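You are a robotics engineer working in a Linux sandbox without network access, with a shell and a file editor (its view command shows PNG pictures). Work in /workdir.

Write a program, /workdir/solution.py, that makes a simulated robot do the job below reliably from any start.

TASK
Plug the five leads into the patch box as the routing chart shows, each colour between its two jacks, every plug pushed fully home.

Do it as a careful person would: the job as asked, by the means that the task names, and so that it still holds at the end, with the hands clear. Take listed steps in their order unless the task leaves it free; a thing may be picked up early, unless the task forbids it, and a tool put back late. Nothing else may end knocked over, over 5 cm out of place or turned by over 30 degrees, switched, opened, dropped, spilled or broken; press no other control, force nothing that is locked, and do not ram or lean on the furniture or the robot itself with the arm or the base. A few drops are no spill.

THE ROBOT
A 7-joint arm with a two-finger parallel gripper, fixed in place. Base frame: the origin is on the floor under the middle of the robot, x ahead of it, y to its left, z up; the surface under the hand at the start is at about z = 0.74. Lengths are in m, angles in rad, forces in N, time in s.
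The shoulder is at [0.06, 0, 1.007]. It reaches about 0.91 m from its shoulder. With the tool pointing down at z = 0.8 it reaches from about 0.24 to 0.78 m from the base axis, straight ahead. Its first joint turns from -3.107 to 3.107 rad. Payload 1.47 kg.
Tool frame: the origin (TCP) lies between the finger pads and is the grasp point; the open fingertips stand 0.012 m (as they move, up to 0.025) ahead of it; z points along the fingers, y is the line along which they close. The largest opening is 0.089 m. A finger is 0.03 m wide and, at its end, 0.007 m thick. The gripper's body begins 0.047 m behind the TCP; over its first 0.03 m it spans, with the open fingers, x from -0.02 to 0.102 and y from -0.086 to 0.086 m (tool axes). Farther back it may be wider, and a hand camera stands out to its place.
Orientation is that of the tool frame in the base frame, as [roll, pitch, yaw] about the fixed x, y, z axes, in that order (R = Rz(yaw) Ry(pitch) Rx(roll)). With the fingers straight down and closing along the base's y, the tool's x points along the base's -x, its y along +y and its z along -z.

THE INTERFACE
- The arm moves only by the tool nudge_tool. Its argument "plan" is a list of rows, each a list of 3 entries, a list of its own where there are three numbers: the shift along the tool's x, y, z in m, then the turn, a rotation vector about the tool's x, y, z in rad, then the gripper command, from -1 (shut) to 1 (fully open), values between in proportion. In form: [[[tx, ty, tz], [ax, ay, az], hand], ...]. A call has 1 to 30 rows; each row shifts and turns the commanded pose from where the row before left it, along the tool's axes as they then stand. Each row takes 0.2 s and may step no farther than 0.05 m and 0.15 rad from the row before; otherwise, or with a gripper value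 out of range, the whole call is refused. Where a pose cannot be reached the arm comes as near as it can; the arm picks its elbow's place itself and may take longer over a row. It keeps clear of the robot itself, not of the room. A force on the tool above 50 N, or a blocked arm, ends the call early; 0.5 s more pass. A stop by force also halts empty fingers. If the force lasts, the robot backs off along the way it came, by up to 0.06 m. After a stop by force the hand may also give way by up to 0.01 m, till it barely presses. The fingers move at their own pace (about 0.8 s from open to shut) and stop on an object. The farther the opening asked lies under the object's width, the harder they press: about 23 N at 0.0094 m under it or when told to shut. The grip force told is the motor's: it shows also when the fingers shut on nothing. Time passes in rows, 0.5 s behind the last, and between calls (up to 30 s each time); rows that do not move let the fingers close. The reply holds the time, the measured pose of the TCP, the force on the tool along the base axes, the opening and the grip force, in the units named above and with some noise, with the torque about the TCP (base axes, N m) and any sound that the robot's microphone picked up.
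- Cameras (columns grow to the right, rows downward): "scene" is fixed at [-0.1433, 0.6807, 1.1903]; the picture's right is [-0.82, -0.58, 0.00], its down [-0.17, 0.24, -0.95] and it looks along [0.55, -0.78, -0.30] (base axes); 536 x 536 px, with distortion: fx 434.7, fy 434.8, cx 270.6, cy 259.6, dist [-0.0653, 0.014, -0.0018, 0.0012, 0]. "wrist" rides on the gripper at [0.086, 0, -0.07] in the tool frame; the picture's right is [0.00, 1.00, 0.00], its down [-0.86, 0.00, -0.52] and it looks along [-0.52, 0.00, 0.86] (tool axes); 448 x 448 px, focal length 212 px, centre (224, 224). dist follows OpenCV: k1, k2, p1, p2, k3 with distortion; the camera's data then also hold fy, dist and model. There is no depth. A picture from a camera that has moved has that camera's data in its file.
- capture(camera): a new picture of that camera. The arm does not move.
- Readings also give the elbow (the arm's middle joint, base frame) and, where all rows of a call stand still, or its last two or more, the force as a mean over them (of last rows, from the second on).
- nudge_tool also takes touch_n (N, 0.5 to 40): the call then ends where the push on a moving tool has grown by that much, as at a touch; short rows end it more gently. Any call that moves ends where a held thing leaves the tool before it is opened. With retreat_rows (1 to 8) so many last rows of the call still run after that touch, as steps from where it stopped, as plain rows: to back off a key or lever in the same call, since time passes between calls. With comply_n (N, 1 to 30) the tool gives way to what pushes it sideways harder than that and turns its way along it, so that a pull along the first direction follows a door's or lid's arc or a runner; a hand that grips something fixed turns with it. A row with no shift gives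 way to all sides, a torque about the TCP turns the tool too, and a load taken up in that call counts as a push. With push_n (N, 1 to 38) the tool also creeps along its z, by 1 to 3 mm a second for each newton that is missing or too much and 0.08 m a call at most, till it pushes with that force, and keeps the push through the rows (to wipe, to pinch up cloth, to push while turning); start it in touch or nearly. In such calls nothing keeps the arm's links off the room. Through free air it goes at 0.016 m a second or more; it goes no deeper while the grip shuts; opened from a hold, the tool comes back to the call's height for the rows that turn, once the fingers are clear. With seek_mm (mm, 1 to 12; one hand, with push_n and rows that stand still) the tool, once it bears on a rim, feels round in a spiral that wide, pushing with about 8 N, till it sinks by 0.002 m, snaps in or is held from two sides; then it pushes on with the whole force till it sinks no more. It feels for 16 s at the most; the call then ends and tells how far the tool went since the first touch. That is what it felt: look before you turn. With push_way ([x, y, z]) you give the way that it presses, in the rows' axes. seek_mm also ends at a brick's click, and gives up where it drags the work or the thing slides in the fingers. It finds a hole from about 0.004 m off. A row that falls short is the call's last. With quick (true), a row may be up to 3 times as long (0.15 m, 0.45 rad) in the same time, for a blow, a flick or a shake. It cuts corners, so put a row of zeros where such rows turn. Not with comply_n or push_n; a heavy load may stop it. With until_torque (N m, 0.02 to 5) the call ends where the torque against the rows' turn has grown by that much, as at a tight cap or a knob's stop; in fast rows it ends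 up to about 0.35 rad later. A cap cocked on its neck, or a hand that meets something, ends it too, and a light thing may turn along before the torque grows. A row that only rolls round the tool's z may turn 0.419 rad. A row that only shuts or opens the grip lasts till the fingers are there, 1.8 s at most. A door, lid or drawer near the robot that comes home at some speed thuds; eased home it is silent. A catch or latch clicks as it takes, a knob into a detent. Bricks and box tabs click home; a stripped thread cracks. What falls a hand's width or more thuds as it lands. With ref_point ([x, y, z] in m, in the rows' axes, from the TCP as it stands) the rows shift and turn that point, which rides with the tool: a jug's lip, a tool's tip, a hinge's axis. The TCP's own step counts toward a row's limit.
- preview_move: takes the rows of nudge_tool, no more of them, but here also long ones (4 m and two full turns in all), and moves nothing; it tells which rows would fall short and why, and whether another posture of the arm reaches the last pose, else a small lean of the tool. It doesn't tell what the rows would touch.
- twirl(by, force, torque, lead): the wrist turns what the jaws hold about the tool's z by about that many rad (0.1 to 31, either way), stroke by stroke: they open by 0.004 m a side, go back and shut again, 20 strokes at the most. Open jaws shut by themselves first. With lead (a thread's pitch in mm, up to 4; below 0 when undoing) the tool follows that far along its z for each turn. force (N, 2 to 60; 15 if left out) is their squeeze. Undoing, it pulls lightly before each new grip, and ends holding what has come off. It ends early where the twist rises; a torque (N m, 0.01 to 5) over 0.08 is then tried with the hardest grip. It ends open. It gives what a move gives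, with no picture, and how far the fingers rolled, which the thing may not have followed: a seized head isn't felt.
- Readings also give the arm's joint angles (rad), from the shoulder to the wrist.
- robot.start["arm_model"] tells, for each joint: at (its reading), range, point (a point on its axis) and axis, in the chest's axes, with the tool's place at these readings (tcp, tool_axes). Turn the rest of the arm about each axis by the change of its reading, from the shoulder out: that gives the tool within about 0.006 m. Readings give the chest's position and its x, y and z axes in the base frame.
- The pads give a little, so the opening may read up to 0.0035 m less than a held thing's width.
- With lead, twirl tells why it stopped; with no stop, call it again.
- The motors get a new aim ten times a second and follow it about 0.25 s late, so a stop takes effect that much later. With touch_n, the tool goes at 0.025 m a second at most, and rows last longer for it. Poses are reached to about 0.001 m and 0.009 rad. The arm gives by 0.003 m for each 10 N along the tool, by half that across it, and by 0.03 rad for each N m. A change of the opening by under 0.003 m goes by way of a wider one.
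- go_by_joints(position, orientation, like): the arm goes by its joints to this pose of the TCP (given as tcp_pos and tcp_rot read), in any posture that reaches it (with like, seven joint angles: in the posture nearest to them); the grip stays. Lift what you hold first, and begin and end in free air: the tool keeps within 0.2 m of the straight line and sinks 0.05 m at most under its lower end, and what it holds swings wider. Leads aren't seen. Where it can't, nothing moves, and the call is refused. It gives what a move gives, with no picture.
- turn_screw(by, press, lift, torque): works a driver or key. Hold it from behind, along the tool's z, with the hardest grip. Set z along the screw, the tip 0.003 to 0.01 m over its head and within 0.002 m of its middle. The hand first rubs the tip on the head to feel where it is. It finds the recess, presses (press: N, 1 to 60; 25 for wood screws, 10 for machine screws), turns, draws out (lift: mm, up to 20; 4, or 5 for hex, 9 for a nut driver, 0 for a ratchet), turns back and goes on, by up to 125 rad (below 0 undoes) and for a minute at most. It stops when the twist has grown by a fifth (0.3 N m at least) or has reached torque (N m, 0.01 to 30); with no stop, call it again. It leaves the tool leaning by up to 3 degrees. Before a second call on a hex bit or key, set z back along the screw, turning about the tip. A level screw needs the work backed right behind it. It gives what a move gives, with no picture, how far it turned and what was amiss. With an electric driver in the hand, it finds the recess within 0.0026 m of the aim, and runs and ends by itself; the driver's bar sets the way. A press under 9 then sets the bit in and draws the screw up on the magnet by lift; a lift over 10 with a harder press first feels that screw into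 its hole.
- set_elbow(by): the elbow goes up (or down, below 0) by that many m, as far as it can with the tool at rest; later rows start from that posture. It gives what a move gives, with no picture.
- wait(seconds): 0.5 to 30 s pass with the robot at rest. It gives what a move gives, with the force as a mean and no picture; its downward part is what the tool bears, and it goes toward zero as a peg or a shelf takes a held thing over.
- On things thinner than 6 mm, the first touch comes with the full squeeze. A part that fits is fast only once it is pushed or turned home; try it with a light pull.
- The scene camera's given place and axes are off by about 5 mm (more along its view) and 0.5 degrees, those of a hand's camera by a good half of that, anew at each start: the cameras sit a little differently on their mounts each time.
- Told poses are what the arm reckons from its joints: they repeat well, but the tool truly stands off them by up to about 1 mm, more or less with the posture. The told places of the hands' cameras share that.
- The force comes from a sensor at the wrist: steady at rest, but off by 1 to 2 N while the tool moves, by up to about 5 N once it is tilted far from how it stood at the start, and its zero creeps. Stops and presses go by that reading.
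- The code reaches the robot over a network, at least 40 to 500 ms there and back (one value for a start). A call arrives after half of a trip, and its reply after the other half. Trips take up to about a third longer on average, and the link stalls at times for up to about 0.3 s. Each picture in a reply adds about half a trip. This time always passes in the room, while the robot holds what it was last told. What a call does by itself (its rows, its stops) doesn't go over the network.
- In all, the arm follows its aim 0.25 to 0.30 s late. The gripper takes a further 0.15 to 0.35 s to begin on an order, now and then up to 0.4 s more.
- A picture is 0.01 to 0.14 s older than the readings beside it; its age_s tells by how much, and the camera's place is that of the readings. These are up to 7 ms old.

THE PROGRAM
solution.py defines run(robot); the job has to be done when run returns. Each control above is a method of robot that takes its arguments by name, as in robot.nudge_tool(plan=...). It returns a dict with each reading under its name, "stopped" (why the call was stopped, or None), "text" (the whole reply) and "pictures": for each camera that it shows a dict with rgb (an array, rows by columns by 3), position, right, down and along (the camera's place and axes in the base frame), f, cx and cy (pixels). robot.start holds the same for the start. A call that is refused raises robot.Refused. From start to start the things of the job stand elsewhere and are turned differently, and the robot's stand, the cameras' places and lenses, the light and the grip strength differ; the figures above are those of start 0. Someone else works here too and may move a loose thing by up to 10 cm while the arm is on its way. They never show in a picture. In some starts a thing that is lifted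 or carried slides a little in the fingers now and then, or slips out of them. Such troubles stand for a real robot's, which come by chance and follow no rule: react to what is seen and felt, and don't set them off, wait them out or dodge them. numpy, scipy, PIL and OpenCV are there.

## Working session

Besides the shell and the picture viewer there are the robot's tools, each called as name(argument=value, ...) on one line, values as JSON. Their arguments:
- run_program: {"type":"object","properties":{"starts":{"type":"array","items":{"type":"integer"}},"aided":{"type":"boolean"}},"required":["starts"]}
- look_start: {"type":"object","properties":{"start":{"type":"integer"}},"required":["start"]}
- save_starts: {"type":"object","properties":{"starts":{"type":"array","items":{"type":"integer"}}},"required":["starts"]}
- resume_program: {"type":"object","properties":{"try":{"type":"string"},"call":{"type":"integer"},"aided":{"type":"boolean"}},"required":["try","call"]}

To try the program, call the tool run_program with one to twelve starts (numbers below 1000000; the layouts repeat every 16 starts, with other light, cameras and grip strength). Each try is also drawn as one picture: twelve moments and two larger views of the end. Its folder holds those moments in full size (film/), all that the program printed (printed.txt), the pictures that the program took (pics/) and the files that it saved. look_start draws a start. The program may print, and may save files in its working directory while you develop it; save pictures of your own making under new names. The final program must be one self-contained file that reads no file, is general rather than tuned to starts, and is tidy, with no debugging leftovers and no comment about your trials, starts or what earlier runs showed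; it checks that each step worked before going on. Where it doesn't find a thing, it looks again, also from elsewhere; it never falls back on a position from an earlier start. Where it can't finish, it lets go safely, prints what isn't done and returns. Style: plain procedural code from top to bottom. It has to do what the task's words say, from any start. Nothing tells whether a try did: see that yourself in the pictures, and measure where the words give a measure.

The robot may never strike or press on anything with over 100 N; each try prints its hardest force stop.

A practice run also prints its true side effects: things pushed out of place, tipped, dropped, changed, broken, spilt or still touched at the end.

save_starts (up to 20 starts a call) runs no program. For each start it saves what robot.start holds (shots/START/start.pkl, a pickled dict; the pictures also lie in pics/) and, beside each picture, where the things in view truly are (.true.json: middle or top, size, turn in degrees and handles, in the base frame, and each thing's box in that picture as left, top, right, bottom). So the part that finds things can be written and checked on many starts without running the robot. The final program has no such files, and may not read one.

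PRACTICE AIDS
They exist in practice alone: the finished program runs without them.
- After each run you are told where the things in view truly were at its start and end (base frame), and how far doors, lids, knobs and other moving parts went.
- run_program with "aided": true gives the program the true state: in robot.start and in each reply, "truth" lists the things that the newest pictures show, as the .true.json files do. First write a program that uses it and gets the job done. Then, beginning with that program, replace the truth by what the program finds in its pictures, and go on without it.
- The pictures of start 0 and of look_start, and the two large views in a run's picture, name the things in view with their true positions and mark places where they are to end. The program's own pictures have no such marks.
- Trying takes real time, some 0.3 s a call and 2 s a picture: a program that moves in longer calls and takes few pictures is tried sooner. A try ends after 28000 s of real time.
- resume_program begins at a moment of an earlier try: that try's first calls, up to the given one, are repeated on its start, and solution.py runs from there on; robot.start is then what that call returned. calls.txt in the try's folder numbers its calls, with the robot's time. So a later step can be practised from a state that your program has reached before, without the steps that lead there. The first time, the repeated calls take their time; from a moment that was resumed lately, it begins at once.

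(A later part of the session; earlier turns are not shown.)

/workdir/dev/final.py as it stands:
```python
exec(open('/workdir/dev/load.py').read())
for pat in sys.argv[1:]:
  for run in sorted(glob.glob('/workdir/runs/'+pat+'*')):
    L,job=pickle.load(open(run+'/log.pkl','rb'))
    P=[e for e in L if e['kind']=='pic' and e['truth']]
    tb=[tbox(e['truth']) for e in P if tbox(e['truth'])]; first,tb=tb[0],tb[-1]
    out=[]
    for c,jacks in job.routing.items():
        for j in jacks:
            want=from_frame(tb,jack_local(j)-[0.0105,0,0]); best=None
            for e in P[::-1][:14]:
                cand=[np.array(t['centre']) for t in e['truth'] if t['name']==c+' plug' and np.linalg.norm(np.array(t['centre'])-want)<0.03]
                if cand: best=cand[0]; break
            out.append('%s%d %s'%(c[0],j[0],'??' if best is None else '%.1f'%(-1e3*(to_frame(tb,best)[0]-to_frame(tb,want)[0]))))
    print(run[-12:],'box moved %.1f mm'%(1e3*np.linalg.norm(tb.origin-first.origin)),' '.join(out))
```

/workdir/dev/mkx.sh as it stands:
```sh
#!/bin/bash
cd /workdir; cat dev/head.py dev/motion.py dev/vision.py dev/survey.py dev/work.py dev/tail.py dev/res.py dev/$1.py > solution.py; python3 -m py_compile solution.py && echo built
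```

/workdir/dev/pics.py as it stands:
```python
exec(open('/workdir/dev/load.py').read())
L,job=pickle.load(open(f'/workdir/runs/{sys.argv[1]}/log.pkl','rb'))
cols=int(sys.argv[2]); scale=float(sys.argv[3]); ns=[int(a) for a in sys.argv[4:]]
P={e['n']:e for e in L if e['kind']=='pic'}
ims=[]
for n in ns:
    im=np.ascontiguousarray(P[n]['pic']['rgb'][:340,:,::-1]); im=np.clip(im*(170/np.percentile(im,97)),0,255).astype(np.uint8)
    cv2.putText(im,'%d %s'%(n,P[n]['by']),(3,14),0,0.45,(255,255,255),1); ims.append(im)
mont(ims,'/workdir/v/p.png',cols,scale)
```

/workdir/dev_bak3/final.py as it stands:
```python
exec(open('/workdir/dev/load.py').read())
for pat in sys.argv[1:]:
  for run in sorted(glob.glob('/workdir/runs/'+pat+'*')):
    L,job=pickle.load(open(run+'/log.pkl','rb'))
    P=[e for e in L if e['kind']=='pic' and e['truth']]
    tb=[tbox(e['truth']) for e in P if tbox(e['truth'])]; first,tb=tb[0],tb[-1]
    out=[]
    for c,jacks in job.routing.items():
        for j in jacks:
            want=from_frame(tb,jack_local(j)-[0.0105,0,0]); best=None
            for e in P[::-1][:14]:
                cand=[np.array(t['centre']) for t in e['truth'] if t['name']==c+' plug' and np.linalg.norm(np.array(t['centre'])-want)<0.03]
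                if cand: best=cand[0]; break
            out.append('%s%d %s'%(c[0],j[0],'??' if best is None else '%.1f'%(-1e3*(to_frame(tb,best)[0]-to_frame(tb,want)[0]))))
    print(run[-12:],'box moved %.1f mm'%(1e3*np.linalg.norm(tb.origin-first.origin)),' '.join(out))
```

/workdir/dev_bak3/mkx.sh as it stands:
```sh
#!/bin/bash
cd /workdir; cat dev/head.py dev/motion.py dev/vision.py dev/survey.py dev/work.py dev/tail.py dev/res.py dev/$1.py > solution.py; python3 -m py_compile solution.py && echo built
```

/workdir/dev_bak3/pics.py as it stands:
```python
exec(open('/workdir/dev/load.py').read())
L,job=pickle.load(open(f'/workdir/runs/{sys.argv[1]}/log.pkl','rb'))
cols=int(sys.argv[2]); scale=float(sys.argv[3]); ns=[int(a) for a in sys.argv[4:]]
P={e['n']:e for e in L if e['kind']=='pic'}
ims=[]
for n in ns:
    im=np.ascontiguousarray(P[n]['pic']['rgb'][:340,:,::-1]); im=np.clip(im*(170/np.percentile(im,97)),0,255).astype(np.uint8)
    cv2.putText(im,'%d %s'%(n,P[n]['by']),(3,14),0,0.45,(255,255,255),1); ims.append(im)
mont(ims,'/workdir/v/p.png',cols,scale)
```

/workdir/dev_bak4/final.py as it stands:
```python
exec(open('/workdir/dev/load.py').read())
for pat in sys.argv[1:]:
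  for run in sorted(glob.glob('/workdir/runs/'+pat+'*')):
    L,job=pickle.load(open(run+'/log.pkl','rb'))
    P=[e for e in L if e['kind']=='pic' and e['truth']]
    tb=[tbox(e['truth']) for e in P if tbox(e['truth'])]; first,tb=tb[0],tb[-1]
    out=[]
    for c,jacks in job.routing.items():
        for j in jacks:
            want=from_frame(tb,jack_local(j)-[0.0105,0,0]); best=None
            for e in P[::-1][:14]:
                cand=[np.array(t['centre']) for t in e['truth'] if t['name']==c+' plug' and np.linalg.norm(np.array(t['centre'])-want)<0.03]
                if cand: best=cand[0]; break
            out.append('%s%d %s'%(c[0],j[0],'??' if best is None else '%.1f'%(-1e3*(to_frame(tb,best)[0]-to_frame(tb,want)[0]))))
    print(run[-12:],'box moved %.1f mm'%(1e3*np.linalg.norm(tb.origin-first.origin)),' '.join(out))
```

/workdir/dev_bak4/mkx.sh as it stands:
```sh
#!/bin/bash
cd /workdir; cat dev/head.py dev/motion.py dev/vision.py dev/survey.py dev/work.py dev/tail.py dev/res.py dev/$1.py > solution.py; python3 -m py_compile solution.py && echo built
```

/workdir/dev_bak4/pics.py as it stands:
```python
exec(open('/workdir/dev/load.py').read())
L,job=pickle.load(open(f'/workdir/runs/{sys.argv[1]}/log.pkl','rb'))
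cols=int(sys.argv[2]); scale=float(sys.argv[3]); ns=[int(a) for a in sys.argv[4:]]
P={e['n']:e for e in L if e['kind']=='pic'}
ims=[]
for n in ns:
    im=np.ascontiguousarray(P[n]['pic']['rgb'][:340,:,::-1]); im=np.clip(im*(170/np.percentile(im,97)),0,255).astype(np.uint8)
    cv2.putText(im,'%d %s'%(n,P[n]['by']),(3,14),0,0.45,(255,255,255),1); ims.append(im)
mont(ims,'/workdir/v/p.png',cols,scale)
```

```bash
cd /workdir; for d in runs/041*; do echo $d jams $(grep -c FAKEJAM $d/out.txt) short $(grep -c SHORT $d/out.txt) notout $(grep -c NOTOUT $d/out.txt) cable $(grep -c CABLE $d/out.txt) unsure $(grep -c UNSURE $d/out.txt) thud $(grep -c thud $d/out.txt) snag $(grep -c SNAG $d/out.txt); done; python3 dev/final.py 041; grep -h "SHORT\|NOTOUT\|CABLE\|UNSURE\|SNAG" runs/041*/out.txt | cut -c1-170 | head -30; bash dev/mkx.sh faults
```

```text
runs/041_start399 jams 5 short 0 notout 0 cable 0 unsure 0 thud 0 snag 0
runs/041_start403 jams 3 short 0 notout 0 cable 0 unsure 0 thud 0 snag 0
runs/041_start408 jams 6 short 11 notout 0 cable 0 unsure 0 thud 0 snag 3
runs/041_start409 jams 4 short 6 notout 0 cable 0 unsure 0 thud 0 snag 0
runs/041_start411 jams 9 short 0 notout 0 cable 0 unsure 0 thud 0 snag 0
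runs/041_start412 jams 4 short 0 notout 0 cable 0 unsure 0 thud 0 snag 0
041_start399 box moved 0.0 mm r0 0.6 r1 0.3 o0 0.0 o1 0.6 y0 0.8 y1 0.6 g0 1.0 g1 0.5 b0 0.5 b1 -0.0
041_start403 box moved 0.0 mm r0 0.1 r1 -0.2 o0 -0.1 o1 -0.6 y0 0.7 y1 0.2 g0 0.5 g1 -0.5 b0 0.3 b1 -0.7
041_start408 box moved 0.0 mm r0 0.9 r1 0.9 o0 0.6 o1 0.3 y0 0.8 y1 1.8 g0 0.9 g1 0.6 b0 1.2 b1 0.4
041_start409 box moved 0.0 mm r0 1.0 r1 0.3 o0 0.7 o1 1.0 y0 0.9 y1 0.7 g0 0.5 g1 0.2 b0 0.2 b1 0.6
041_start411 box moved 0.0 mm r0 -0.8 r1 0.5 o0 -1.0 o1 0.2 y0 0.8 y1 1.0 g0 0.7 g1 0.4 b0 0.4 b1 -1.0
041_start412 box moved 1.0 mm r0 0.1 r1 0.3 o0 0.2 o1 0.3 y0 -0.1 y1 0.3 g0 -0.1 g1 0.3 b0 0.1 b1 0.3
  389s c164 p37 SHORT pos=(0.3286, 0.0277, 0.8714) why=: row 2 (row 2: the arm would meet the robot's body; short by 0.021 m and 0.0 rad) joints allow a turn about the to
  393s c168 p38 SHORT pos=(0.3018, 0.0110, 0.8852) why=: row 1 (row 1: the arm would meet the robot's body; short by 0.02 m and 0.0 rad) joints allow a turn about the too
 1097s c476 p105 SHORT pos=(0.2777, -0.1105, 0.9320) why=: row 14 (row 14: joint 3, 7 at its end (1 is at the shoulder); short by 0.015 m and 0.035 rad) joints allow a tu
 1113s c478 p105 SHORT pos=(0.2533, -0.0875, 0.9039) why=: row 4 (row 4: joint 3, 7 at its end (1 is at the shoulder); short by 0.007 m and 0.052 rad) joints allow a turn
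 1117s c480 p105 SHORT pos=(0.2471, -0.0823, 0.8980) why=: row 4 (row 4: joint 3, 7 at its end (1 is at the shoulder); short by 0.003 m and 0.07 rad) joints allow a turn 
 1118s c480 p105 SNAG pos=[0.2471, -0.0823, 0.898] why=short
 1425s c618 p137 SHORT pos=(0.2450, -0.4426, 0.8166) why=: row 10 (row 10: joint 1 at its end (1 is at the shoulder); short by 0.014 m and 0.035 rad) joints allow a turn 
 1435s c619 p137 SHORT pos=(0.2467, -0.4436, 0.8168) why=: row 1 (row 1: joint 1 at its end (1 is at the shoulder); short by 0.008 m and 0.035 rad) joints allow a turn ab
 1436s c620 p137 SHORT pos=(0.2469, -0.4442, 0.8167) why=: row 1 (row 1: joint 1 at its end (1 is at the shoulder); short by 0.008 m and 0.035 rad) joints allow a turn ab
 1436s c620 p137 SNAG pos=[0.2469, -0.4442, 0.8167] why=short
 1453s c623 p137 SHORT pos=(0.2437, -0.4433, 0.8155) why=: row 13 (row 13: joint 1 at its end (1 is at the shoulder); short by 0.003 m and 0.052 rad) joints allow a turn 
 1458s c625 p137 SHORT pos=(0.2453, -0.4440, 0.8151) why=: row 2 (row 2: joint 1 at its end (1 is at the shoulder); short by 0.004 m and 0.105 rad) joints allow a turn ab
 1459s c626 p137 SHORT pos=(0.2474, -0.4451, 0.8149) why=: row 2 (row 2: joint 1 at its end (1 is at the shoulder); short by 0.003 m and 0.087 rad) joints allow a turn ab
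 1460s c626 p137 SNAG pos=[0.2474, -0.4451, 0.8149] why=short
  218s c83 p20 SHORT pos=(0.4690, 0.3864, 1.3150) why=: row 7 (row 7: joint 1 at its end (1 is at the shoulder); short by 0.014 m and 0.017 rad) joints allow a turn about
  221s c84 p20 SHORT pos=(0.4684, 0.3896, 1.3157) why=: row 1 (row 1: joint 1 at its end (1 is at the shoulder); short by 0.004 m and 0.0 rad) joints allow a turn about t
  222s c85 p20 SHORT pos=(0.4648, 0.3941, 1.3155) why=: row 1 (row 1: joint 1 at its end (1 is at the shoulder); short by 0.006 m and 0.017 rad) joints allow a turn about
  223s c86 p20 SHORT pos=(0.4391, 0.4350, 1.2970) why=: row 6 (row 6: joint 1 at its end (1 is at the shoulder); short by 0.007 m and 0.017 rad) joints allow a turn about
  225s c87 p20 SHORT pos=(0.4308, 0.4466, 1.2921) why=: row 3 (row 3: joint 1 at its end (1 is at the shoulder); short by 0.013 m and 0.017 rad) joints allow a turn about
  227s c88 p20 SHORT pos=(0.4242, 0.4537, 1.2886) why=: row 2 (row 2: joint 1 at its end (1 is at the shoulder); short by 0.005 m and 0.017 rad) joints allow a turn about
built
```

run_program(starts=[400,402,404,406,410,413,415,427], aided=true)

```text
start 400: the program ran to its end; ended at 1307 s after 570 calls; force stops 0; side effects: none; picture: runs/042_start400/film.png
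truly, at the start (base frame, m): blue lead middle [0.479, -0.317, 0.742]; blue plug middle [0.47, -0.171, 0.746], turned -6.0 degrees; blue plug middle [0.509, -0.179, 0.746], turned 174.0 degrees; orange lead middle [0.301, -0.177, 0.743]; orange plug middle [0.278, -0.046, 0.746], turned -158.0 degrees; orange plug middle [0.316, -0.033, 0.746], turned -148.0 degrees; green lead middle [0.586, -0.329, 0.745]; green plug middle [0.588, -0.188, 0.746], turned 177.0 degrees; green plug middle [0.633, -0.197, 0.746], turned 155.0 degrees; red lead middle [0.334, -0.296, 0.742]; red plug middle [0.322, -0.153, 0.747], turned -10.0 degrees; red plug middle [0.361, -0.155, 0.746], turned -157.0 degrees; yellow lead middle [0.41, -0.334, 0.742]; yellow plug middle [0.392, -0.191, 0.746], turned -169.0 degrees; yellow plug middle [0.432, -0.192, 0.746], turned -136.0 degrees
truly, at the end (base frame, m): blue lead middle [0.316, 0.154, 0.775]; blue plug middle [0.391, 0.128, 0.766], turned 91.0 degrees; blue plug middle [0.476, 0.219, 0.818], turned -93.0 degrees; orange lead middle [0.335, 0.257, 0.768]; orange plug middle [0.396, 0.224, 0.766], turned 87.0 degrees; orange plug middle [0.473, 0.172, 0.818], turned -96.0 degrees; green lead middle [0.341, 0.025, 0.775]; green plug middle [0.386, 0.032, 0.766], turned 87.0 degrees; green plug middle [0.471, 0.124, 0.818], turned -94.0 degrees; red lead middle [0.337, 0.18, 0.774]; red plug middle [0.468, 0.076, 0.818], turned -93.0 degrees; red plug middle [0.393, 0.176, 0.766], turned -93.0 degrees; yellow lead middle [0.335, -0.04, 0.785]; yellow plug middle [0.383, -0.016, 0.766], turned 89.0 degrees; yellow plug middle [0.46, -0.068, 0.818], turned 87.0 degrees; patch box middle [0.499, 0.074, 0.792], turned -93.0 degrees
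All five leads are plugged in.

start 402: the program ran to its end; ended at 1149 s after 486 calls; force stops 0; side effects: none; picture: runs/042_start402/film.png
truly, at the start (base frame, m): blue lead middle [0.545, -0.397, 0.742]; blue plug middle [0.524, -0.258, 0.746], turned -1.0 degrees; blue plug middle [0.564, -0.256, 0.746], turned 0.0 degrees; orange lead middle [0.311, -0.297, 0.742]; orange plug middle [0.296, -0.155, 0.746], turned -177.0 degrees; orange plug middle [0.336, -0.156, 0.746], turned -147.0 degrees; green lead middle [0.672, -0.374, 0.742]; green plug middle [0.681, -0.231, 0.746], turned -19.0 degrees; green plug middle [0.72, -0.239, 0.746], turned 177.0 degrees; red lead middle [0.396, -0.373, 0.742]; red plug middle [0.374, -0.231, 0.746], turned -5.0 degrees; red plug middle [0.414, -0.23, 0.746], turned -153.0 degrees; yellow lead middle [0.483, -0.395, 0.742]; yellow plug middle [0.45, -0.255, 0.746], turned -166.0 degrees; yellow plug middle [0.49, -0.251, 0.746], turned -118.0 degrees
truly, at the end (base frame, m): blue lead middle [0.333, 0.105, 0.775]; blue plug middle [0.489, 0.18, 0.818], turned 97.0 degrees; blue plug middle [0.421, 0.074, 0.766], turned -84.0 degrees; orange lead middle [0.361, 0.082, 0.775]; orange plug middle [0.495, 0.132, 0.818], turned 100.0 degrees; orange plug middle [0.409, 0.17, 0.766], turned -83.0 degrees; green lead middle [0.36, -0.014, 0.777]; green plug middle [0.434, -0.021, 0.766], turned -83.0 degrees; green plug middle [0.501, 0.084, 0.818], turned -82.0 degrees; red lead middle [0.339, 0.089, 0.774]; red plug middle [0.415, 0.122, 0.766], turned -84.0 degrees; red plug middle [0.507, 0.037, 0.818], turned -83.0 degrees; yellow lead middle [0.36, -0.132, 0.769]; yellow plug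 middle [0.44, -0.068, 0.766], turned -85.0 degrees; yellow plug middle [0.525, -0.106, 0.818], turned -82.0 degrees; patch box middle [0.538, 0.041, 0.792], turned -83.0 degrees
All five leads are plugged in.

start 404: the program ran to its end; ended at 2292 s after 1125 calls; force stops 0; side effects: pb red lead a on the floor; pb red lead b on the floor; picture: runs/042_start404/film.png
truly, at the start (base frame, m): blue lead middle [0.475, -0.242, 0.742]; blue plug middle [0.473, -0.098, 0.746], turned -16.0 degrees; blue plug middle [0.513, -0.104, 0.746], turned -14.0 degrees; orange lead middle [0.223, -0.15, 0.742]; orange plug middle [0.245, -0.008, 0.746], turned 168.0 degrees; orange plug middle [0.284, -0.02, 0.746], turned -162.0 degrees; green lead middle [0.563, -0.305, 0.742]; green plug middle [0.552, -0.165, 0.746], turned -11.0 degrees; green plug middle [0.592, -0.17, 0.746], turned 176.0 degrees; red lead middle [0.342, -0.261, 0.742]; red plug middle [0.315, -0.12, 0.746], turned -8.0 degrees; red plug middle [0.355, -0.118, 0.746], turned -151.0 degrees; yellow lead middle [0.399, -0.252, 0.742]; yellow plug middle [0.389, -0.109, 0.746], turned -179.0 degrees; yellow plug middle [0.429, -0.112, 0.746], turned -169.0 degrees; patch box middle [0.499, 0.182, 0.792], turned -91.0 degrees
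truly, at the end (base frame, m): blue lead middle [0.313, 0.306, 0.774]; blue plug middle [0.389, 0.232, 0.766], turned 93.0 degrees; blue plug middle [0.471, 0.326, 0.818], turned -92.0 degrees; orange lead middle [0.343, 0.278, 0.776]; orange plug middle [0.47, 0.278, 0.818], turned -91.0 degrees; orange plug middle [0.391, 0.328, 0.766], turned -95.0 degrees; green lead middle [0.308, 0.226, 0.781]; green plug middle [0.387, 0.136, 0.766], turned 89.0 degrees; green plug middle [0.469, 0.23, 0.818], turned -91.0 degrees; yellow lead middle [0.332, 0.048, 0.774]; yellow plug middle [0.386, 0.088, 0.766], turned -91.0 degrees; yellow plug middle [0.465, 0.038, 0.818], turned -91.0 degrees; patch box middle [0.499, 0.182, 0.792], turned -91.0 degrees
Not done: the red plug is not home in lower jack 2; the red plug is not home in upper jack 4

start 406: the program ran to its end; ended at 1477 s after 649 calls; force stops 0; side effects: none; picture: runs/042_start406/film.png
truly, at the start (base frame, m): blue lead middle [0.558, -0.281, 0.742]; blue plug middle [0.524, -0.141, 0.746], turned -3.0 degrees; blue plug middle [0.563, -0.137, 0.746], turned 0.0 degrees; orange lead middle [0.344, -0.191, 0.744]; orange plug middle [0.282, -0.065, 0.746], turned -153.0 degrees; orange plug middle [0.319, -0.048, 0.746], turned -153.0 degrees; green lead middle [0.646, -0.29, 0.742]; green plug middle [0.652, -0.147, 0.746], turned -17.0 degrees; green plug middle [0.691, -0.154, 0.746], turned 179.0 degrees; red lead middle [0.389, -0.278, 0.742]; red plug middle [0.372, -0.135, 0.746], turned -8.0 degrees; red plug middle [0.412, -0.136, 0.746], turned -140.0 degrees; yellow lead middle [0.459, -0.275, 0.742]; yellow plug middle [0.442, -0.133, 0.746], turned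 -172.0 degrees; yellow plug middle [0.482, -0.134, 0.746], turned -139.0 degrees; patch box middle [0.519, 0.133, 0.792], turned -85.0 degrees
truly, at the end (base frame, m): blue lead middle [0.322, 0.242, 0.773]; blue plug middle [0.404, 0.171, 0.766], turned -87.0 degrees; blue plug middle [0.475, 0.273, 0.818], turned -85.0 degrees; orange lead middle [0.365, 0.166, 0.774]; orange plug middle [0.48, 0.226, 0.818], turned 95.0 degrees; orange plug middle [0.395, 0.266, 0.766], turned 90.0 degrees; green lead middle [0.377, 0.066, 0.784]; green plug middle [0.413, 0.075, 0.766], turned -84.0 degrees; green plug middle [0.484, 0.178, 0.818], turned -85.0 degrees; red lead middle [0.345, 0.205, 0.766]; red plug middle [0.4, 0.218, 0.766], turned -82.0 degrees; red plug middle [0.488, 0.13, 0.818], turned 95.0 degrees; yellow lead middle [0.333, -0.022, 0.777]; yellow plug middle [0.417, 0.027, 0.766], turned -86.0 degrees; yellow plug middle [0.501, -0.013, 0.818], turned -85.0 degrees; patch box middle [0.519, 0.133, 0.792], turned -85.0 degrees
All five leads are plugged in.

start 410: the program ran to its end; ended at 1635 s after 695 calls; force stops 0; side effects: none; picture: runs/042_start410/film.png
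truly, at the start (base frame, m): blue lead middle [0.576, -0.324, 0.742]; blue plug middle [0.572, -0.18, 0.746], turned -15.0 degrees; blue plug middle [0.612, -0.185, 0.746], turned -12.0 degrees; orange lead middle [0.403, -0.195, 0.744]; orange plug middle [0.348, -0.075, 0.746], turned -143.0 degrees; orange plug middle [0.381, -0.053, 0.746], turned -143.0 degrees; green lead middle [0.75, -0.296, 0.742]; green plug middle [0.684, -0.169, 0.746], turned 13.0 degrees; green plug middle [0.721, -0.155, 0.746], turned -152.0 degrees; red lead middle [0.441, -0.313, 0.742]; red plug middle [0.427, -0.17, 0.746], turned -5.0 degrees; red plug middle [0.467, -0.172, 0.746], turned -148.0 degrees; yellow lead middle [0.518, -0.313, 0.742]; yellow plug middle [0.498, -0.171, 0.746], turned -175.0 degrees; yellow plug middle [0.538, -0.171, 0.746], turned -80.0 degrees; patch box middle [0.586, 0.124, 0.792], turned -86.0 degrees
truly, at the end (base frame, m): blue lead middle [0.418, 0.155, 0.776]; blue plug middle [0.544, 0.265, 0.818], turned -85.0 degrees; blue plug middle [0.472, 0.164, 0.766], turned -86.0 degrees; orange lead middle [0.402, 0.272, 0.765]; orange plug middle [0.548, 0.218, 0.818], turned 96.0 degrees; orange plug middle [0.465, 0.26, 0.766], turned 94.0 degrees; green lead middle [0.397, 0.149, 0.778]; green plug middle [0.478, 0.068, 0.766], turned 96.0 degrees; green plug middle [0.551, 0.17, 0.818], turned -85.0 degrees; red lead middle [0.389, 0.125, 0.763]; red plug middle [0.468, 0.212, 0.766], turned 96.0 degrees; red plug middle [0.555, 0.122, 0.818], turned -88.0 degrees; yellow lead middle [0.4, -0.04, 0.768]; yellow plug middle [0.482, 0.02, 0.766], turned 98.0 degrees; yellow plug middle [0.565, -0.022, 0.818], turned -85.0 degrees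; patch box middle [0.586, 0.124, 0.792], turned -86.0 degrees
All five leads are plugged in.

start 413: the program ran to its end; ended at 1171 s after 495 calls; force stops 0; side effects: none; picture: runs/042_start413/film.png
truly, at the start (base frame, m): blue lead middle [0.491, -0.403, 0.742]; blue plug middle [0.471, -0.261, 0.746], turned -8.0 degrees; blue plug middle [0.511, -0.261, 0.746], turned -6.0 degrees; orange lead middle [0.292, -0.431, 0.744]; orange plug middle [0.222, -0.304, 0.746], turned -157.0 degrees; orange plug middle [0.258, -0.294, 0.746], turned -164.0 degrees; green lead middle [0.736, -0.388, 0.742]; green plug middle [0.648, -0.275, 0.746], turned 23.0 degrees; green plug middle [0.683, -0.255, 0.746], turned -141.0 degrees; red lead middle [0.301, -0.37, 0.747]; red plug middle [0.309, -0.232, 0.746], turned 178.0 degrees; red plug middle [0.345, -0.234, 0.746], turned 161.0 degrees; yellow lead middle [0.418, -0.413, 0.742]; yellow plug middle [0.398, -0.271, 0.746], turned -175.0 degrees; yellow plug middle [0.438, -0.271, 0.746], turned -80.0 degrees; patch box middle [0.436, 0.032, 0.792], turned -90.0 degrees
truly, at the end (base frame, m): blue lead middle [0.27, 0.08, 0.77]; blue plug middle [0.405, 0.176, 0.818], turned 89.0 degrees; blue plug middle [0.325, 0.08, 0.766], turned 90.0 degrees; orange lead middle [0.264, 0.204, 0.768]; orange plug middle [0.325, 0.176, 0.766], turned -90.0 degrees; orange plug middle [0.405, 0.128, 0.818], turned -90.0 degrees; green lead middle [0.308, -0.03, 0.788]; green plug middle [0.325, -0.016, 0.766], turned 90.0 degrees; green plug middle [0.405, 0.08, 0.818], turned 90.0 degrees; red lead middle [0.261, 0.118, 0.771]; red plug middle [0.325, 0.128, 0.766], turned 90.0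 degrees; red plug middle [0.405, 0.032, 0.818], turned -88.0 degrees; yellow lead middle [0.284, -0.121, 0.787]; yellow plug middle [0.405, -0.112, 0.818], turned 90.0 degrees; yellow plug middle [0.325, -0.064, 0.766], turned -90.0 degrees; patch box middle [0.436, 0.032, 0.792], turned -90.0 degrees
All five leads are plugged in.

start 415: the program ran to its end; ended at 1106 s after 481 calls; force stops 0; side effects: none; picture: runs/042_start415/film.png
truly, at the start (base frame, m): blue lead middle [0.507, -0.293, 0.742]; blue plug middle [0.472, -0.153, 0.746], turned -2.0 degrees; blue plug middle [0.512, -0.149, 0.746], turned 1.0 degrees; orange lead middle [0.252, -0.23, 0.742]; orange plug middle [0.233, -0.088, 0.746], turned -176.0 degrees; orange plug middle [0.274, -0.089, 0.746], turned -145.0 degrees; green lead middle [0.602, -0.32, 0.742]; green plug middle [0.629, -0.179, 0.746], turned -26.0 degrees; green plug middle [0.667, -0.191, 0.746], turned 171.0 degrees; red lead middle [0.346, -0.319, 0.742]; red plug middle [0.31, -0.18, 0.746], turned 1.0 degrees; red plug middle [0.35, -0.176, 0.746], turned -147.0 degrees; yellow lead middle [0.426, -0.3, 0.742]; yellow plug middle [0.391, -0.161, 0.746], turned -169.0 degrees; yellow plug middle [0.431, -0.157, 0.746], turned -138.0 degrees
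truly, at the end (base frame, m): blue lead middle [0.273, 0.188, 0.774]; blue plug middle [0.367, 0.14, 0.766], turned -80.0 degrees; blue plug middle [0.424, 0.251, 0.818], turned -78.0 degrees; orange lead middle [0.286, 0.217, 0.776]; orange plug middle [0.434, 0.205, 0.818], turned 104.0 degrees; orange plug middle [0.346, 0.233, 0.766], turned 104.0 degrees; green lead middle [0.329, 0.04, 0.774]; green plug middle [0.445, 0.158, 0.818], turned 102.0 degrees; green plug middle [0.388, 0.046, 0.766], turned -76.0 degrees; red lead middle [0.306, 0.185, 0.772]; red plug middle [0.356, 0.187, 0.766], turned -80.0 degrees; red plug middle [0.456, 0.111, 0.818], turned -75.0 degrees; yellow lead middle [0.329, -0.076, 0.769]; yellow plug middle [0.399, 0.0, 0.766], turned -79.0 degrees; yellow plug middle [0.488, -0.029, 0.818], turned -76.0 degrees; patch box middle [0.486, 0.118, 0.792], turned -77.0 degrees
All five leads are plugged in.

start 427: the program ran to its end; ended at 1259 s after 510 calls; force stops 0; side effects: none; picture: runs/042_start427/film.png
truly, at the start (base frame, m): blue lead middle [0.594, -0.309, 0.743]; blue plug middle [0.556, -0.18, 0.746], turned -180.0 degrees; blue plug middle [0.616, -0.156, 0.747], turned 20.0 degrees; orange lead middle [0.349, -0.33, 0.742]; orange plug middle [0.327, -0.189, 0.746], turned -167.0 degrees; orange plug middle [0.367, -0.188, 0.746], turned -134.0 degrees; green lead middle [0.631, -0.22, 0.743]; green plug middle [0.688, -0.087, 0.746], turned 146.0 degrees; green plug middle [0.722, -0.11, 0.746], turned 152.0 degrees; red lead middle [0.279, -0.177, 0.734]; red plug middle [0.33, -0.044, 0.746], turned 149.0 degrees; red plug middle [0.364, -0.064, 0.746], turned 149.0 degrees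; yellow lead middle [0.462, -0.271, 0.742]; yellow plug middle [0.425, -0.132, 0.746], turned -168.0 degrees; yellow plug middle [0.465, -0.128, 0.746], turned -138.0 degrees
truly, at the end (base frame, m): blue lead middle [0.359, 0.231, 0.784]; blue plug middle [0.507, 0.259, 0.818], turned 89.0 degrees; blue plug middle [0.424, 0.165, 0.766], turned -91.0 degrees; orange lead middle [0.36, 0.184, 0.773]; orange plug middle [0.506, 0.211, 0.818], turned 88.0 degrees; orange plug middle [0.427, 0.261, 0.766], turned -92.0 degrees; green lead middle [0.337, 0.155, 0.779]; green plug middle [0.504, 0.163, 0.818], turned -91.0 degrees; green plug middle [0.422, 0.069, 0.766], turned 85.0 degrees; red lead middle [0.346, 0.186, 0.776]; red plug middle [0.426, 0.213, 0.766], turned 89.0 degrees; red plug middle [0.503, 0.115, 0.818], turned -89.0 degrees; yellow lead middle [0.337, -0.037, 0.765]; yellow plug middle [0.421, 0.021, 0.766], turned -95.0 degrees; yellow plug middle [0.5, -0.029, 0.818], turned -91.0 degrees; patch box middle [0.534, 0.115, 0.792], turned -91.0 degrees
All five leads are plugged in.
```

```bash
cd /workdir; for d in runs/042*; do echo $d drops $(grep -c DROP $d/out.txt) boxshift $(grep -c BOXSHIFT $d/out.txt) short $(grep -c SHORT $d/out.txt) cable $(grep -c CABLE $d/out.txt) unsure $(grep -c UNSURE $d/out.txt); done; grep -h "DROP\|thud" runs/042_start404/out.txt | cut -c1-200; grep -h DROP runs/042*/out.txt | cut -c1-170; python3 dev/final.py 042; python3 dev/brief.py 041_start408 | sed -n '/1097\|green,(0,4)/,$p' | cut -c1-200 | head -30
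```

```text
runs/042_start400 drops 3 boxshift 0 short 0 cable 0 unsure 0
runs/042_start402 drops 3 boxshift 0 short 1 cable 0 unsure 0
runs/042_start404 drops 3 boxshift 0 short 0 cable 5 unsure 0
runs/042_start406 drops 3 boxshift 3 short 0 cable 0 unsure 0
runs/042_start410 drops 3 boxshift 2 short 0 cable 0 unsure 2
runs/042_start413 drops 3 boxshift 0 short 1 cable 0 unsure 0
runs/042_start415 drops 2 boxshift 1 short 0 cable 0 unsure 0
runs/042_start427 drops 3 boxshift 0 short 1 cable 0 unsure 0
  297s c130 p28 DROP pos=[0.4127, 0.2798, 0.8749] local=[0.014, 0.096, 0.135] where=(plug_in)
  685s c289 p62 DROP pos=[0.4136, 0.1828, 0.8392] local=[0.0148, -0.0002, 0.0993] where=(plug_in)
 1160s c512 p103 DROP pos=[0.3389, 0.2038, 0.8954] local=[-0.0587, 0.0192, 0.1555] where=(carry, put_down)
 1160s c513 p103 sound what=: thud
 1204s c531 p105 sound what=: thud, thud
   54s c38 p13 DROP pos=[0.3602, -0.1669, 0.8177] local=[-0.0243, -0.2491, 0.0777] where=(carry, lay_lead)
  451s c194 p45 DROP pos=[0.4135, 0.0796, 0.876] local=[0.0154, 0.0, 0.136] where=(plug_in)
  552s c239 p57 DROP pos=[0.3485, 0.1829, 0.9924] local=[-0.0553, 0.0996, 0.2524] where=(carry, lay_lead)
  111s c47 p13 DROP pos=[0.3543, 0.1625, 0.8948] local=[-0.067, 0.1441, 0.1549] where=(carry, plug_in)
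  312s c118 p26 DROP pos=[0.3534, 0.1623, 0.8806] local=[-0.0679, 0.144, 0.1407] where=(plug_in)
  380s c144 p31 DROP pos=[0.401, -0.2411, 1.271] local=[-0.0715, -0.2622, 0.5311] where=(lay_lead)
  297s c130 p28 DROP pos=[0.4127, 0.2798, 0.8749] local=[0.014, 0.096, 0.135] where=(plug_in)
  685s c289 p62 DROP pos=[0.4136, 0.1828, 0.8392] local=[0.0148, -0.0002, 0.0993] where=(plug_in)
 1160s c512 p103 DROP pos=[0.3389, 0.2038, 0.8954] local=[-0.0587, 0.0192, 0.1555] where=(carry, put_down)
  127s c52 p14 DROP pos=[0.3397, 0.261, 0.881] local=[-0.0688, 0.144, 0.1407] where=(plug_in)
  634s c255 p57 DROP pos=[0.4338, 0.1249, 0.8534] local=[0.0127, -0.0, 0.1131] where=(plug_in)
  739s c318 p75 DROP pos=[0.4329, 0.1255, 0.8953] local=[0.0121, 0.0005, 0.155] where=(carry, plug_in)
  100s c47 p13 DROP pos=[0.3712, 0.5188, 1.3151] local=[-0.0821, 0.4095, 0.575] where=(lay_lead)
  220s c96 p27 DROP pos=[0.4098, 0.2075, 0.8903] local=[-0.0668, 0.096, 0.1502] where=(plug_in)
  504s c201 p49 DROP pos=[0.5588, -0.2285, 1.3096] local=[0.0484, -0.3501, 0.5695] where=(lay_lead)
  122s c51 p13 DROP pos=[0.2679, 0.1753, 0.8945] local=[-0.0662, 0.1435, 0.1551] where=(carry, plug_in)
  691s c288 p60 DROP pos=[0.3328, -0.3352, 1.2979] local=[-0.0011, -0.3669, 0.5585] where=(lay_lead)
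  881s c354 p73 DROP pos=[0.2681, -0.0643, 0.7918] local=[-0.0659, -0.096, 0.0524] where=(plug_in)
  488s c200 p48 DROP pos=[0.3417, 0.3829, 0.8954] local=[0.0177, 0.2908, 0.155] where=(carry, plug_in)
  810s c337 p79 DROP pos=[0.4743, -0.3339, 1.2704] local=[-0.0132, -0.4375, 0.53] where=(lay_lead)
   59s c37 p13 DROP pos=[0.3222, -0.0559, 0.8435] local=[-0.1067, -0.1747, 0.1035] where=(carry, lay_lead)
  130s c63 p18 DROP pos=[0.3794, 0.5355, 1.315] local=[-0.0651, 0.4181, 0.575] where=(lay_lead)
  331s c135 p30 DROP pos=[0.3737, -0.2108, 1.2158] local=[-0.0511, -0.3281, 0.4758] where=(lay_lead)
042_start400 box moved 0.0 mm r0 0.7 r1 0.6 o0 0.2 o1 0.6 y0 0.6 y1 1.0 g0 0.1 g1 0.1 b0 0.2 b1 0.1
042_start402 box moved 0.0 mm r0 1.7 r1 0.8 o0 1.8 o1 1.1 y0 0.1 y1 0.3 g0 0.3 g1 1.0 b0 1.6 b1 1.2
042_start404 box moved 0.0 mm r0 ?? r1 ?? o0 0.0 o1 0.2 y0 0.8 y1 1.0 g0 0.7 g1 0.3 b0 0.4 b1 0.0
042_start406 box moved 0.0 mm r0 0.6 r1 0.6 o0 1.4 o1 0.2 y0 0.4 y1 0.2 g0 0.2 g1 0.4 b0 0.8 b1 1.1
042_start410 box moved 0.0 mm r0 1.1 r1 0.6 o0 0.7 o1 0.9 y0 0.5 y1 0.6 g0 1.1 g1 1.2 b0 0.4 b1 1.6
042_start413 box moved 0.0 mm r0 0.5 r1 0.5 o0 0.5 o1 0.5 y0 0.5 y1 0.5 g0 0.5 g1 0.5 b0 0.5 b1 0.5
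042_start415 box moved 0.0 mm r0 0.6 r1 0.3 o0 0.0 o1 0.6 y0 0.8 y1 0.6 g0 1.2 g1 0.5 b0 0.5 b1 -0.0
042_start427 box moved 0.0 mm r0 -0.8 r1 0.5 o0 -1.0 o1 -0.8 y0 0.8 y1 1.0 g0 0.7 g1 0.3 b0 0.4 b1 -1.0
1209s c530 p118 green,(0,4) take0.95 spot[0.08,-0.33] r0.083 box4+6 h2/-0 push1 28.9 seek 8.4 p2(2.9 s0 9N) p2(-0.0 s1 12N) p2(-0.1 s1 17N) seat0.0
1317s c570 p125 green,(1,2) take0.94 box3+8 h-2/-1 push1 29.8 seek 5.4 p2(2.2 s1 12N) p2(1.3 s1 15N) p2(1.1 s1 18N) seat-0.5
1393s c602 p132 yellow,(1,6) EFFORT1 take0.90
      c616 p137 ASIDE side=-1.0000
      c618 p137 SHORT pos=(0.2450, -0.4426, 0.8166) why=: row 10 (row 10: joint 1 at its end (1 is at the shoulder); short by 0.014 m and 0.035 rad) joints allow a turn abo
      c619 p137 SHORT pos=(0.2467, -0.4436, 0.8168) why=: row 1 (row 1: joint 1 at its end (1 is at the shoulder); short by 0.008 m and 0.035 rad) joints allow a turn about
      c620 p137 SHORT pos=(0.2469, -0.4442, 0.8167) why=: row 1 (row 1: joint 1 at its end (1 is at the shoulder); short by 0.008 m and 0.035 rad) joints allow a turn about
      c620 p137 SNAG pos=[0.2469, -0.4442, 0.8167] why=short
      c623 p137 SHORT pos=(0.2437, -0.4433, 0.8155) why=: row 13 (row 13: joint 1 at its end (1 is at the shoulder); short by 0.003 m and 0.052 rad) joints allow a turn abo
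      c625 p137 SHORT pos=(0.2453, -0.4440, 0.8151) why=: row 2 (row 2: joint 1 at its end (1 is at the shoulder); short by 0.004 m and 0.105 rad) joints allow a turn about
      c626 p137 SHORT pos=(0.2474, -0.4451, 0.8149) why=: row 2 (row 2: joint 1 at its end (1 is at the shoulder); short by 0.003 m and 0.087 rad) joints allow a turn about
      c626 p137 SNAG pos=[0.2474, -0.4451, 0.8149] why=short box2+5 h-0/0 push1 11.3 p2(1.0 s1 9N) p2(-0.2 s1 17N) seat0.0
1518s c644 p140 inspect,(9,9) seat1.0 seat0.0 seat1.0 seat1.5 seat0.5 seat-0.5 seat0.0 seat0.0 seat1.0 seat0.0
```

```bash
cd /workdir && python3 dev/brief.py 042_start404 | cut -c1-220 | sed -n 5,48p; python3 dev/pics.py 042_start404 4 1 96 97 98 99 100 101 102 103 104 105 106 107
```

```text
250s c110 p23 orange,(1,1) take0.94 box8+2 h-1/1
      c130 p28 DROP pos=[0.4127, 0.2798, 0.8749] local=[0.014, 0.096, 0.135] where=(plug_in) seatNONE
      c137 p29 FAILED step=orange
306s c137 p29 orange,(1,1) EFFORT1 EFFORT2 seatNONE
      c163 p38 FAILED step=orange
366s c163 p38 orange,(1,1)
      c167 p39 UNPLUG jack=(0, 0)
      c173 p39 sound what=: pop spot[-0.1,-0.06] r0.094 box8+1 h1/0 push1 12.1 p2(3.3 s0 10N) p2(0.7 s1 13N) p2(0.6 s1 16N) p2(0.4 s1 19N) seat-0.5
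474s c199 p43 orange,(1,1) take0.94 box8+2 h-1/3 push1 14.9 p2(3.5 s0 11N) p2(0.4 s0 11N) p2(-1.7 s1 14N) p2(-1.7 s1 18N) seat-0.5
537s c230 p50 blue,(0,2) take0.87 spot[-0.07,-0.2] r0.071 box8+2 h-0/1 push1 11.4 p2(2.1 s0 9N) p2(-0.5 s1 15N) p2(-0.6 s1 16N) seat-0.5
638s c269 p57 red,(1,3) take0.97 box8+4 HAND0/6
      c289 p62 DROP pos=[0.4136, 0.1828, 0.8392] local=[0.0148, -0.0002, 0.0993] where=(plug_in) seatNONE
      c296 p63 FAILED step=red
692s c296 p63 red,(1,3) EFFORT1 EFFORT2 seatNONE
      c321 p72 FAILED step=red
748s c321 p72 red,(1,3)
      c324 p73 UNPLUG jack=(0, 1)
      c331 p73 sound what=: pop spot[-0.16,0.27] r0.071
      c334 p74 SNAG pos=[0.3381, 0.279, 0.9119] why=stopped in row 2: the force on the tool changed by as much a
      c335 p74 SNAG pos=[0.3377, 0.2785, 0.9145] why=stopped in row 1: the force on the tool changed by as much a
      c336 p74 SNAG pos=[0.3396, 0.2772, 0.9205] why=stopped in row 2: the force on the tool changed by as much a spot[-0.16,0.27] r0.071
      c336 p74 PUTDOWN pose=[0.245, 0.46, 0.7464, 2.0135, 0.0]
      c337 p74 SNAG pos=[0.333, 0.3098, 0.9115] why=stopped in row 8: the force on the tool changed by as much a
      c338 p74 SNAG pos=[0.3328, 0.3186, 0.9073] why=stopped in row 4: the force on the tool changed by as much a
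      c339 p74 SNAG pos=[0.333, 0.3231, 0.9041] why=stopped in row 3: the force on the tool changed by as much a
      c339 p74 PUTDOWN pose=[0.3332, 0.2801, 0.7856, -0.0144, 0.0]
      c347 p74 FAILED step=red
812s c347 p74 red,(0,1) take0.95 LOW2.1 GRIP a2.1 w12.9 box8+2 h0/1 push1 11.8 p2(3.8 s0 11N) p2(2.8 s0 15N) p2(2.5 s0 18N) p2(2.2 s0 20N)
      c374 p80 NOSNAP jack=(0, 1) seat3.0 seat3.0 seat3.5 seat1.5
      c396 p88 UNPLUG jack=(0, 1)
      c401 p88 REPUSH gap=0.0015 push1 8.0 p2(1.1 s0 10N) p2(0.4 s0 16N) p2(0.4 s0 18N) p2(-0.4 s0 20N) p2(-1.2 s0 21N)
      c408 p88 NOSNAP jack=(0, 1) seat1.5
      c413 p89 UNPLUG jack=(0, 1) spot[-0.16,0.28] r0.075
      c419 p89 PUTDOWN pose=[0.245, 0.465, 0.7464, 1.9986, 0.0]
      c428 p89 FAILED step=red
971s c428 p89 red,(0,1)
      c428 p89 LEADSHIFT shift=[-0.0994, -0.0113, 0.0]
      c438 p91 CLEAR shares=((orange, 0.0000)) take0.90 spot[-0.19,0.25] r0.032 box8+2 HAND-2/-11 push1 15.5 p2(6.1 s0 13N) p2(3.5 s0 14N) p2(3.0 s0 17N) p2(2.7 s0 18N) p2(2.5 s0 23N)
      c468 p96 NOSNAP jack=(0, 1) seat1.0 seat1.0
      c487 p102 UNPLUG jack=(0, 1)
      c492 p102 REPUSH gap=0.0010 push1 8.0 p2(2.8 s0 10N) p2(0.9 s0 14N) p2(0.5 s0 17N) p2(0.5 s0 18N) p2(0.3 s0 21N)
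      c499 p102 NOSNAP jack=(0, 1) seat1.0
      c504 p103 UNPLUG jack=(0, 1) spot[-0.08,-0.1] r0.043
      c510 p103 PUTDOWN pose=[0.315, 0.09, 0.7464, -1.6424, 0.0]
```

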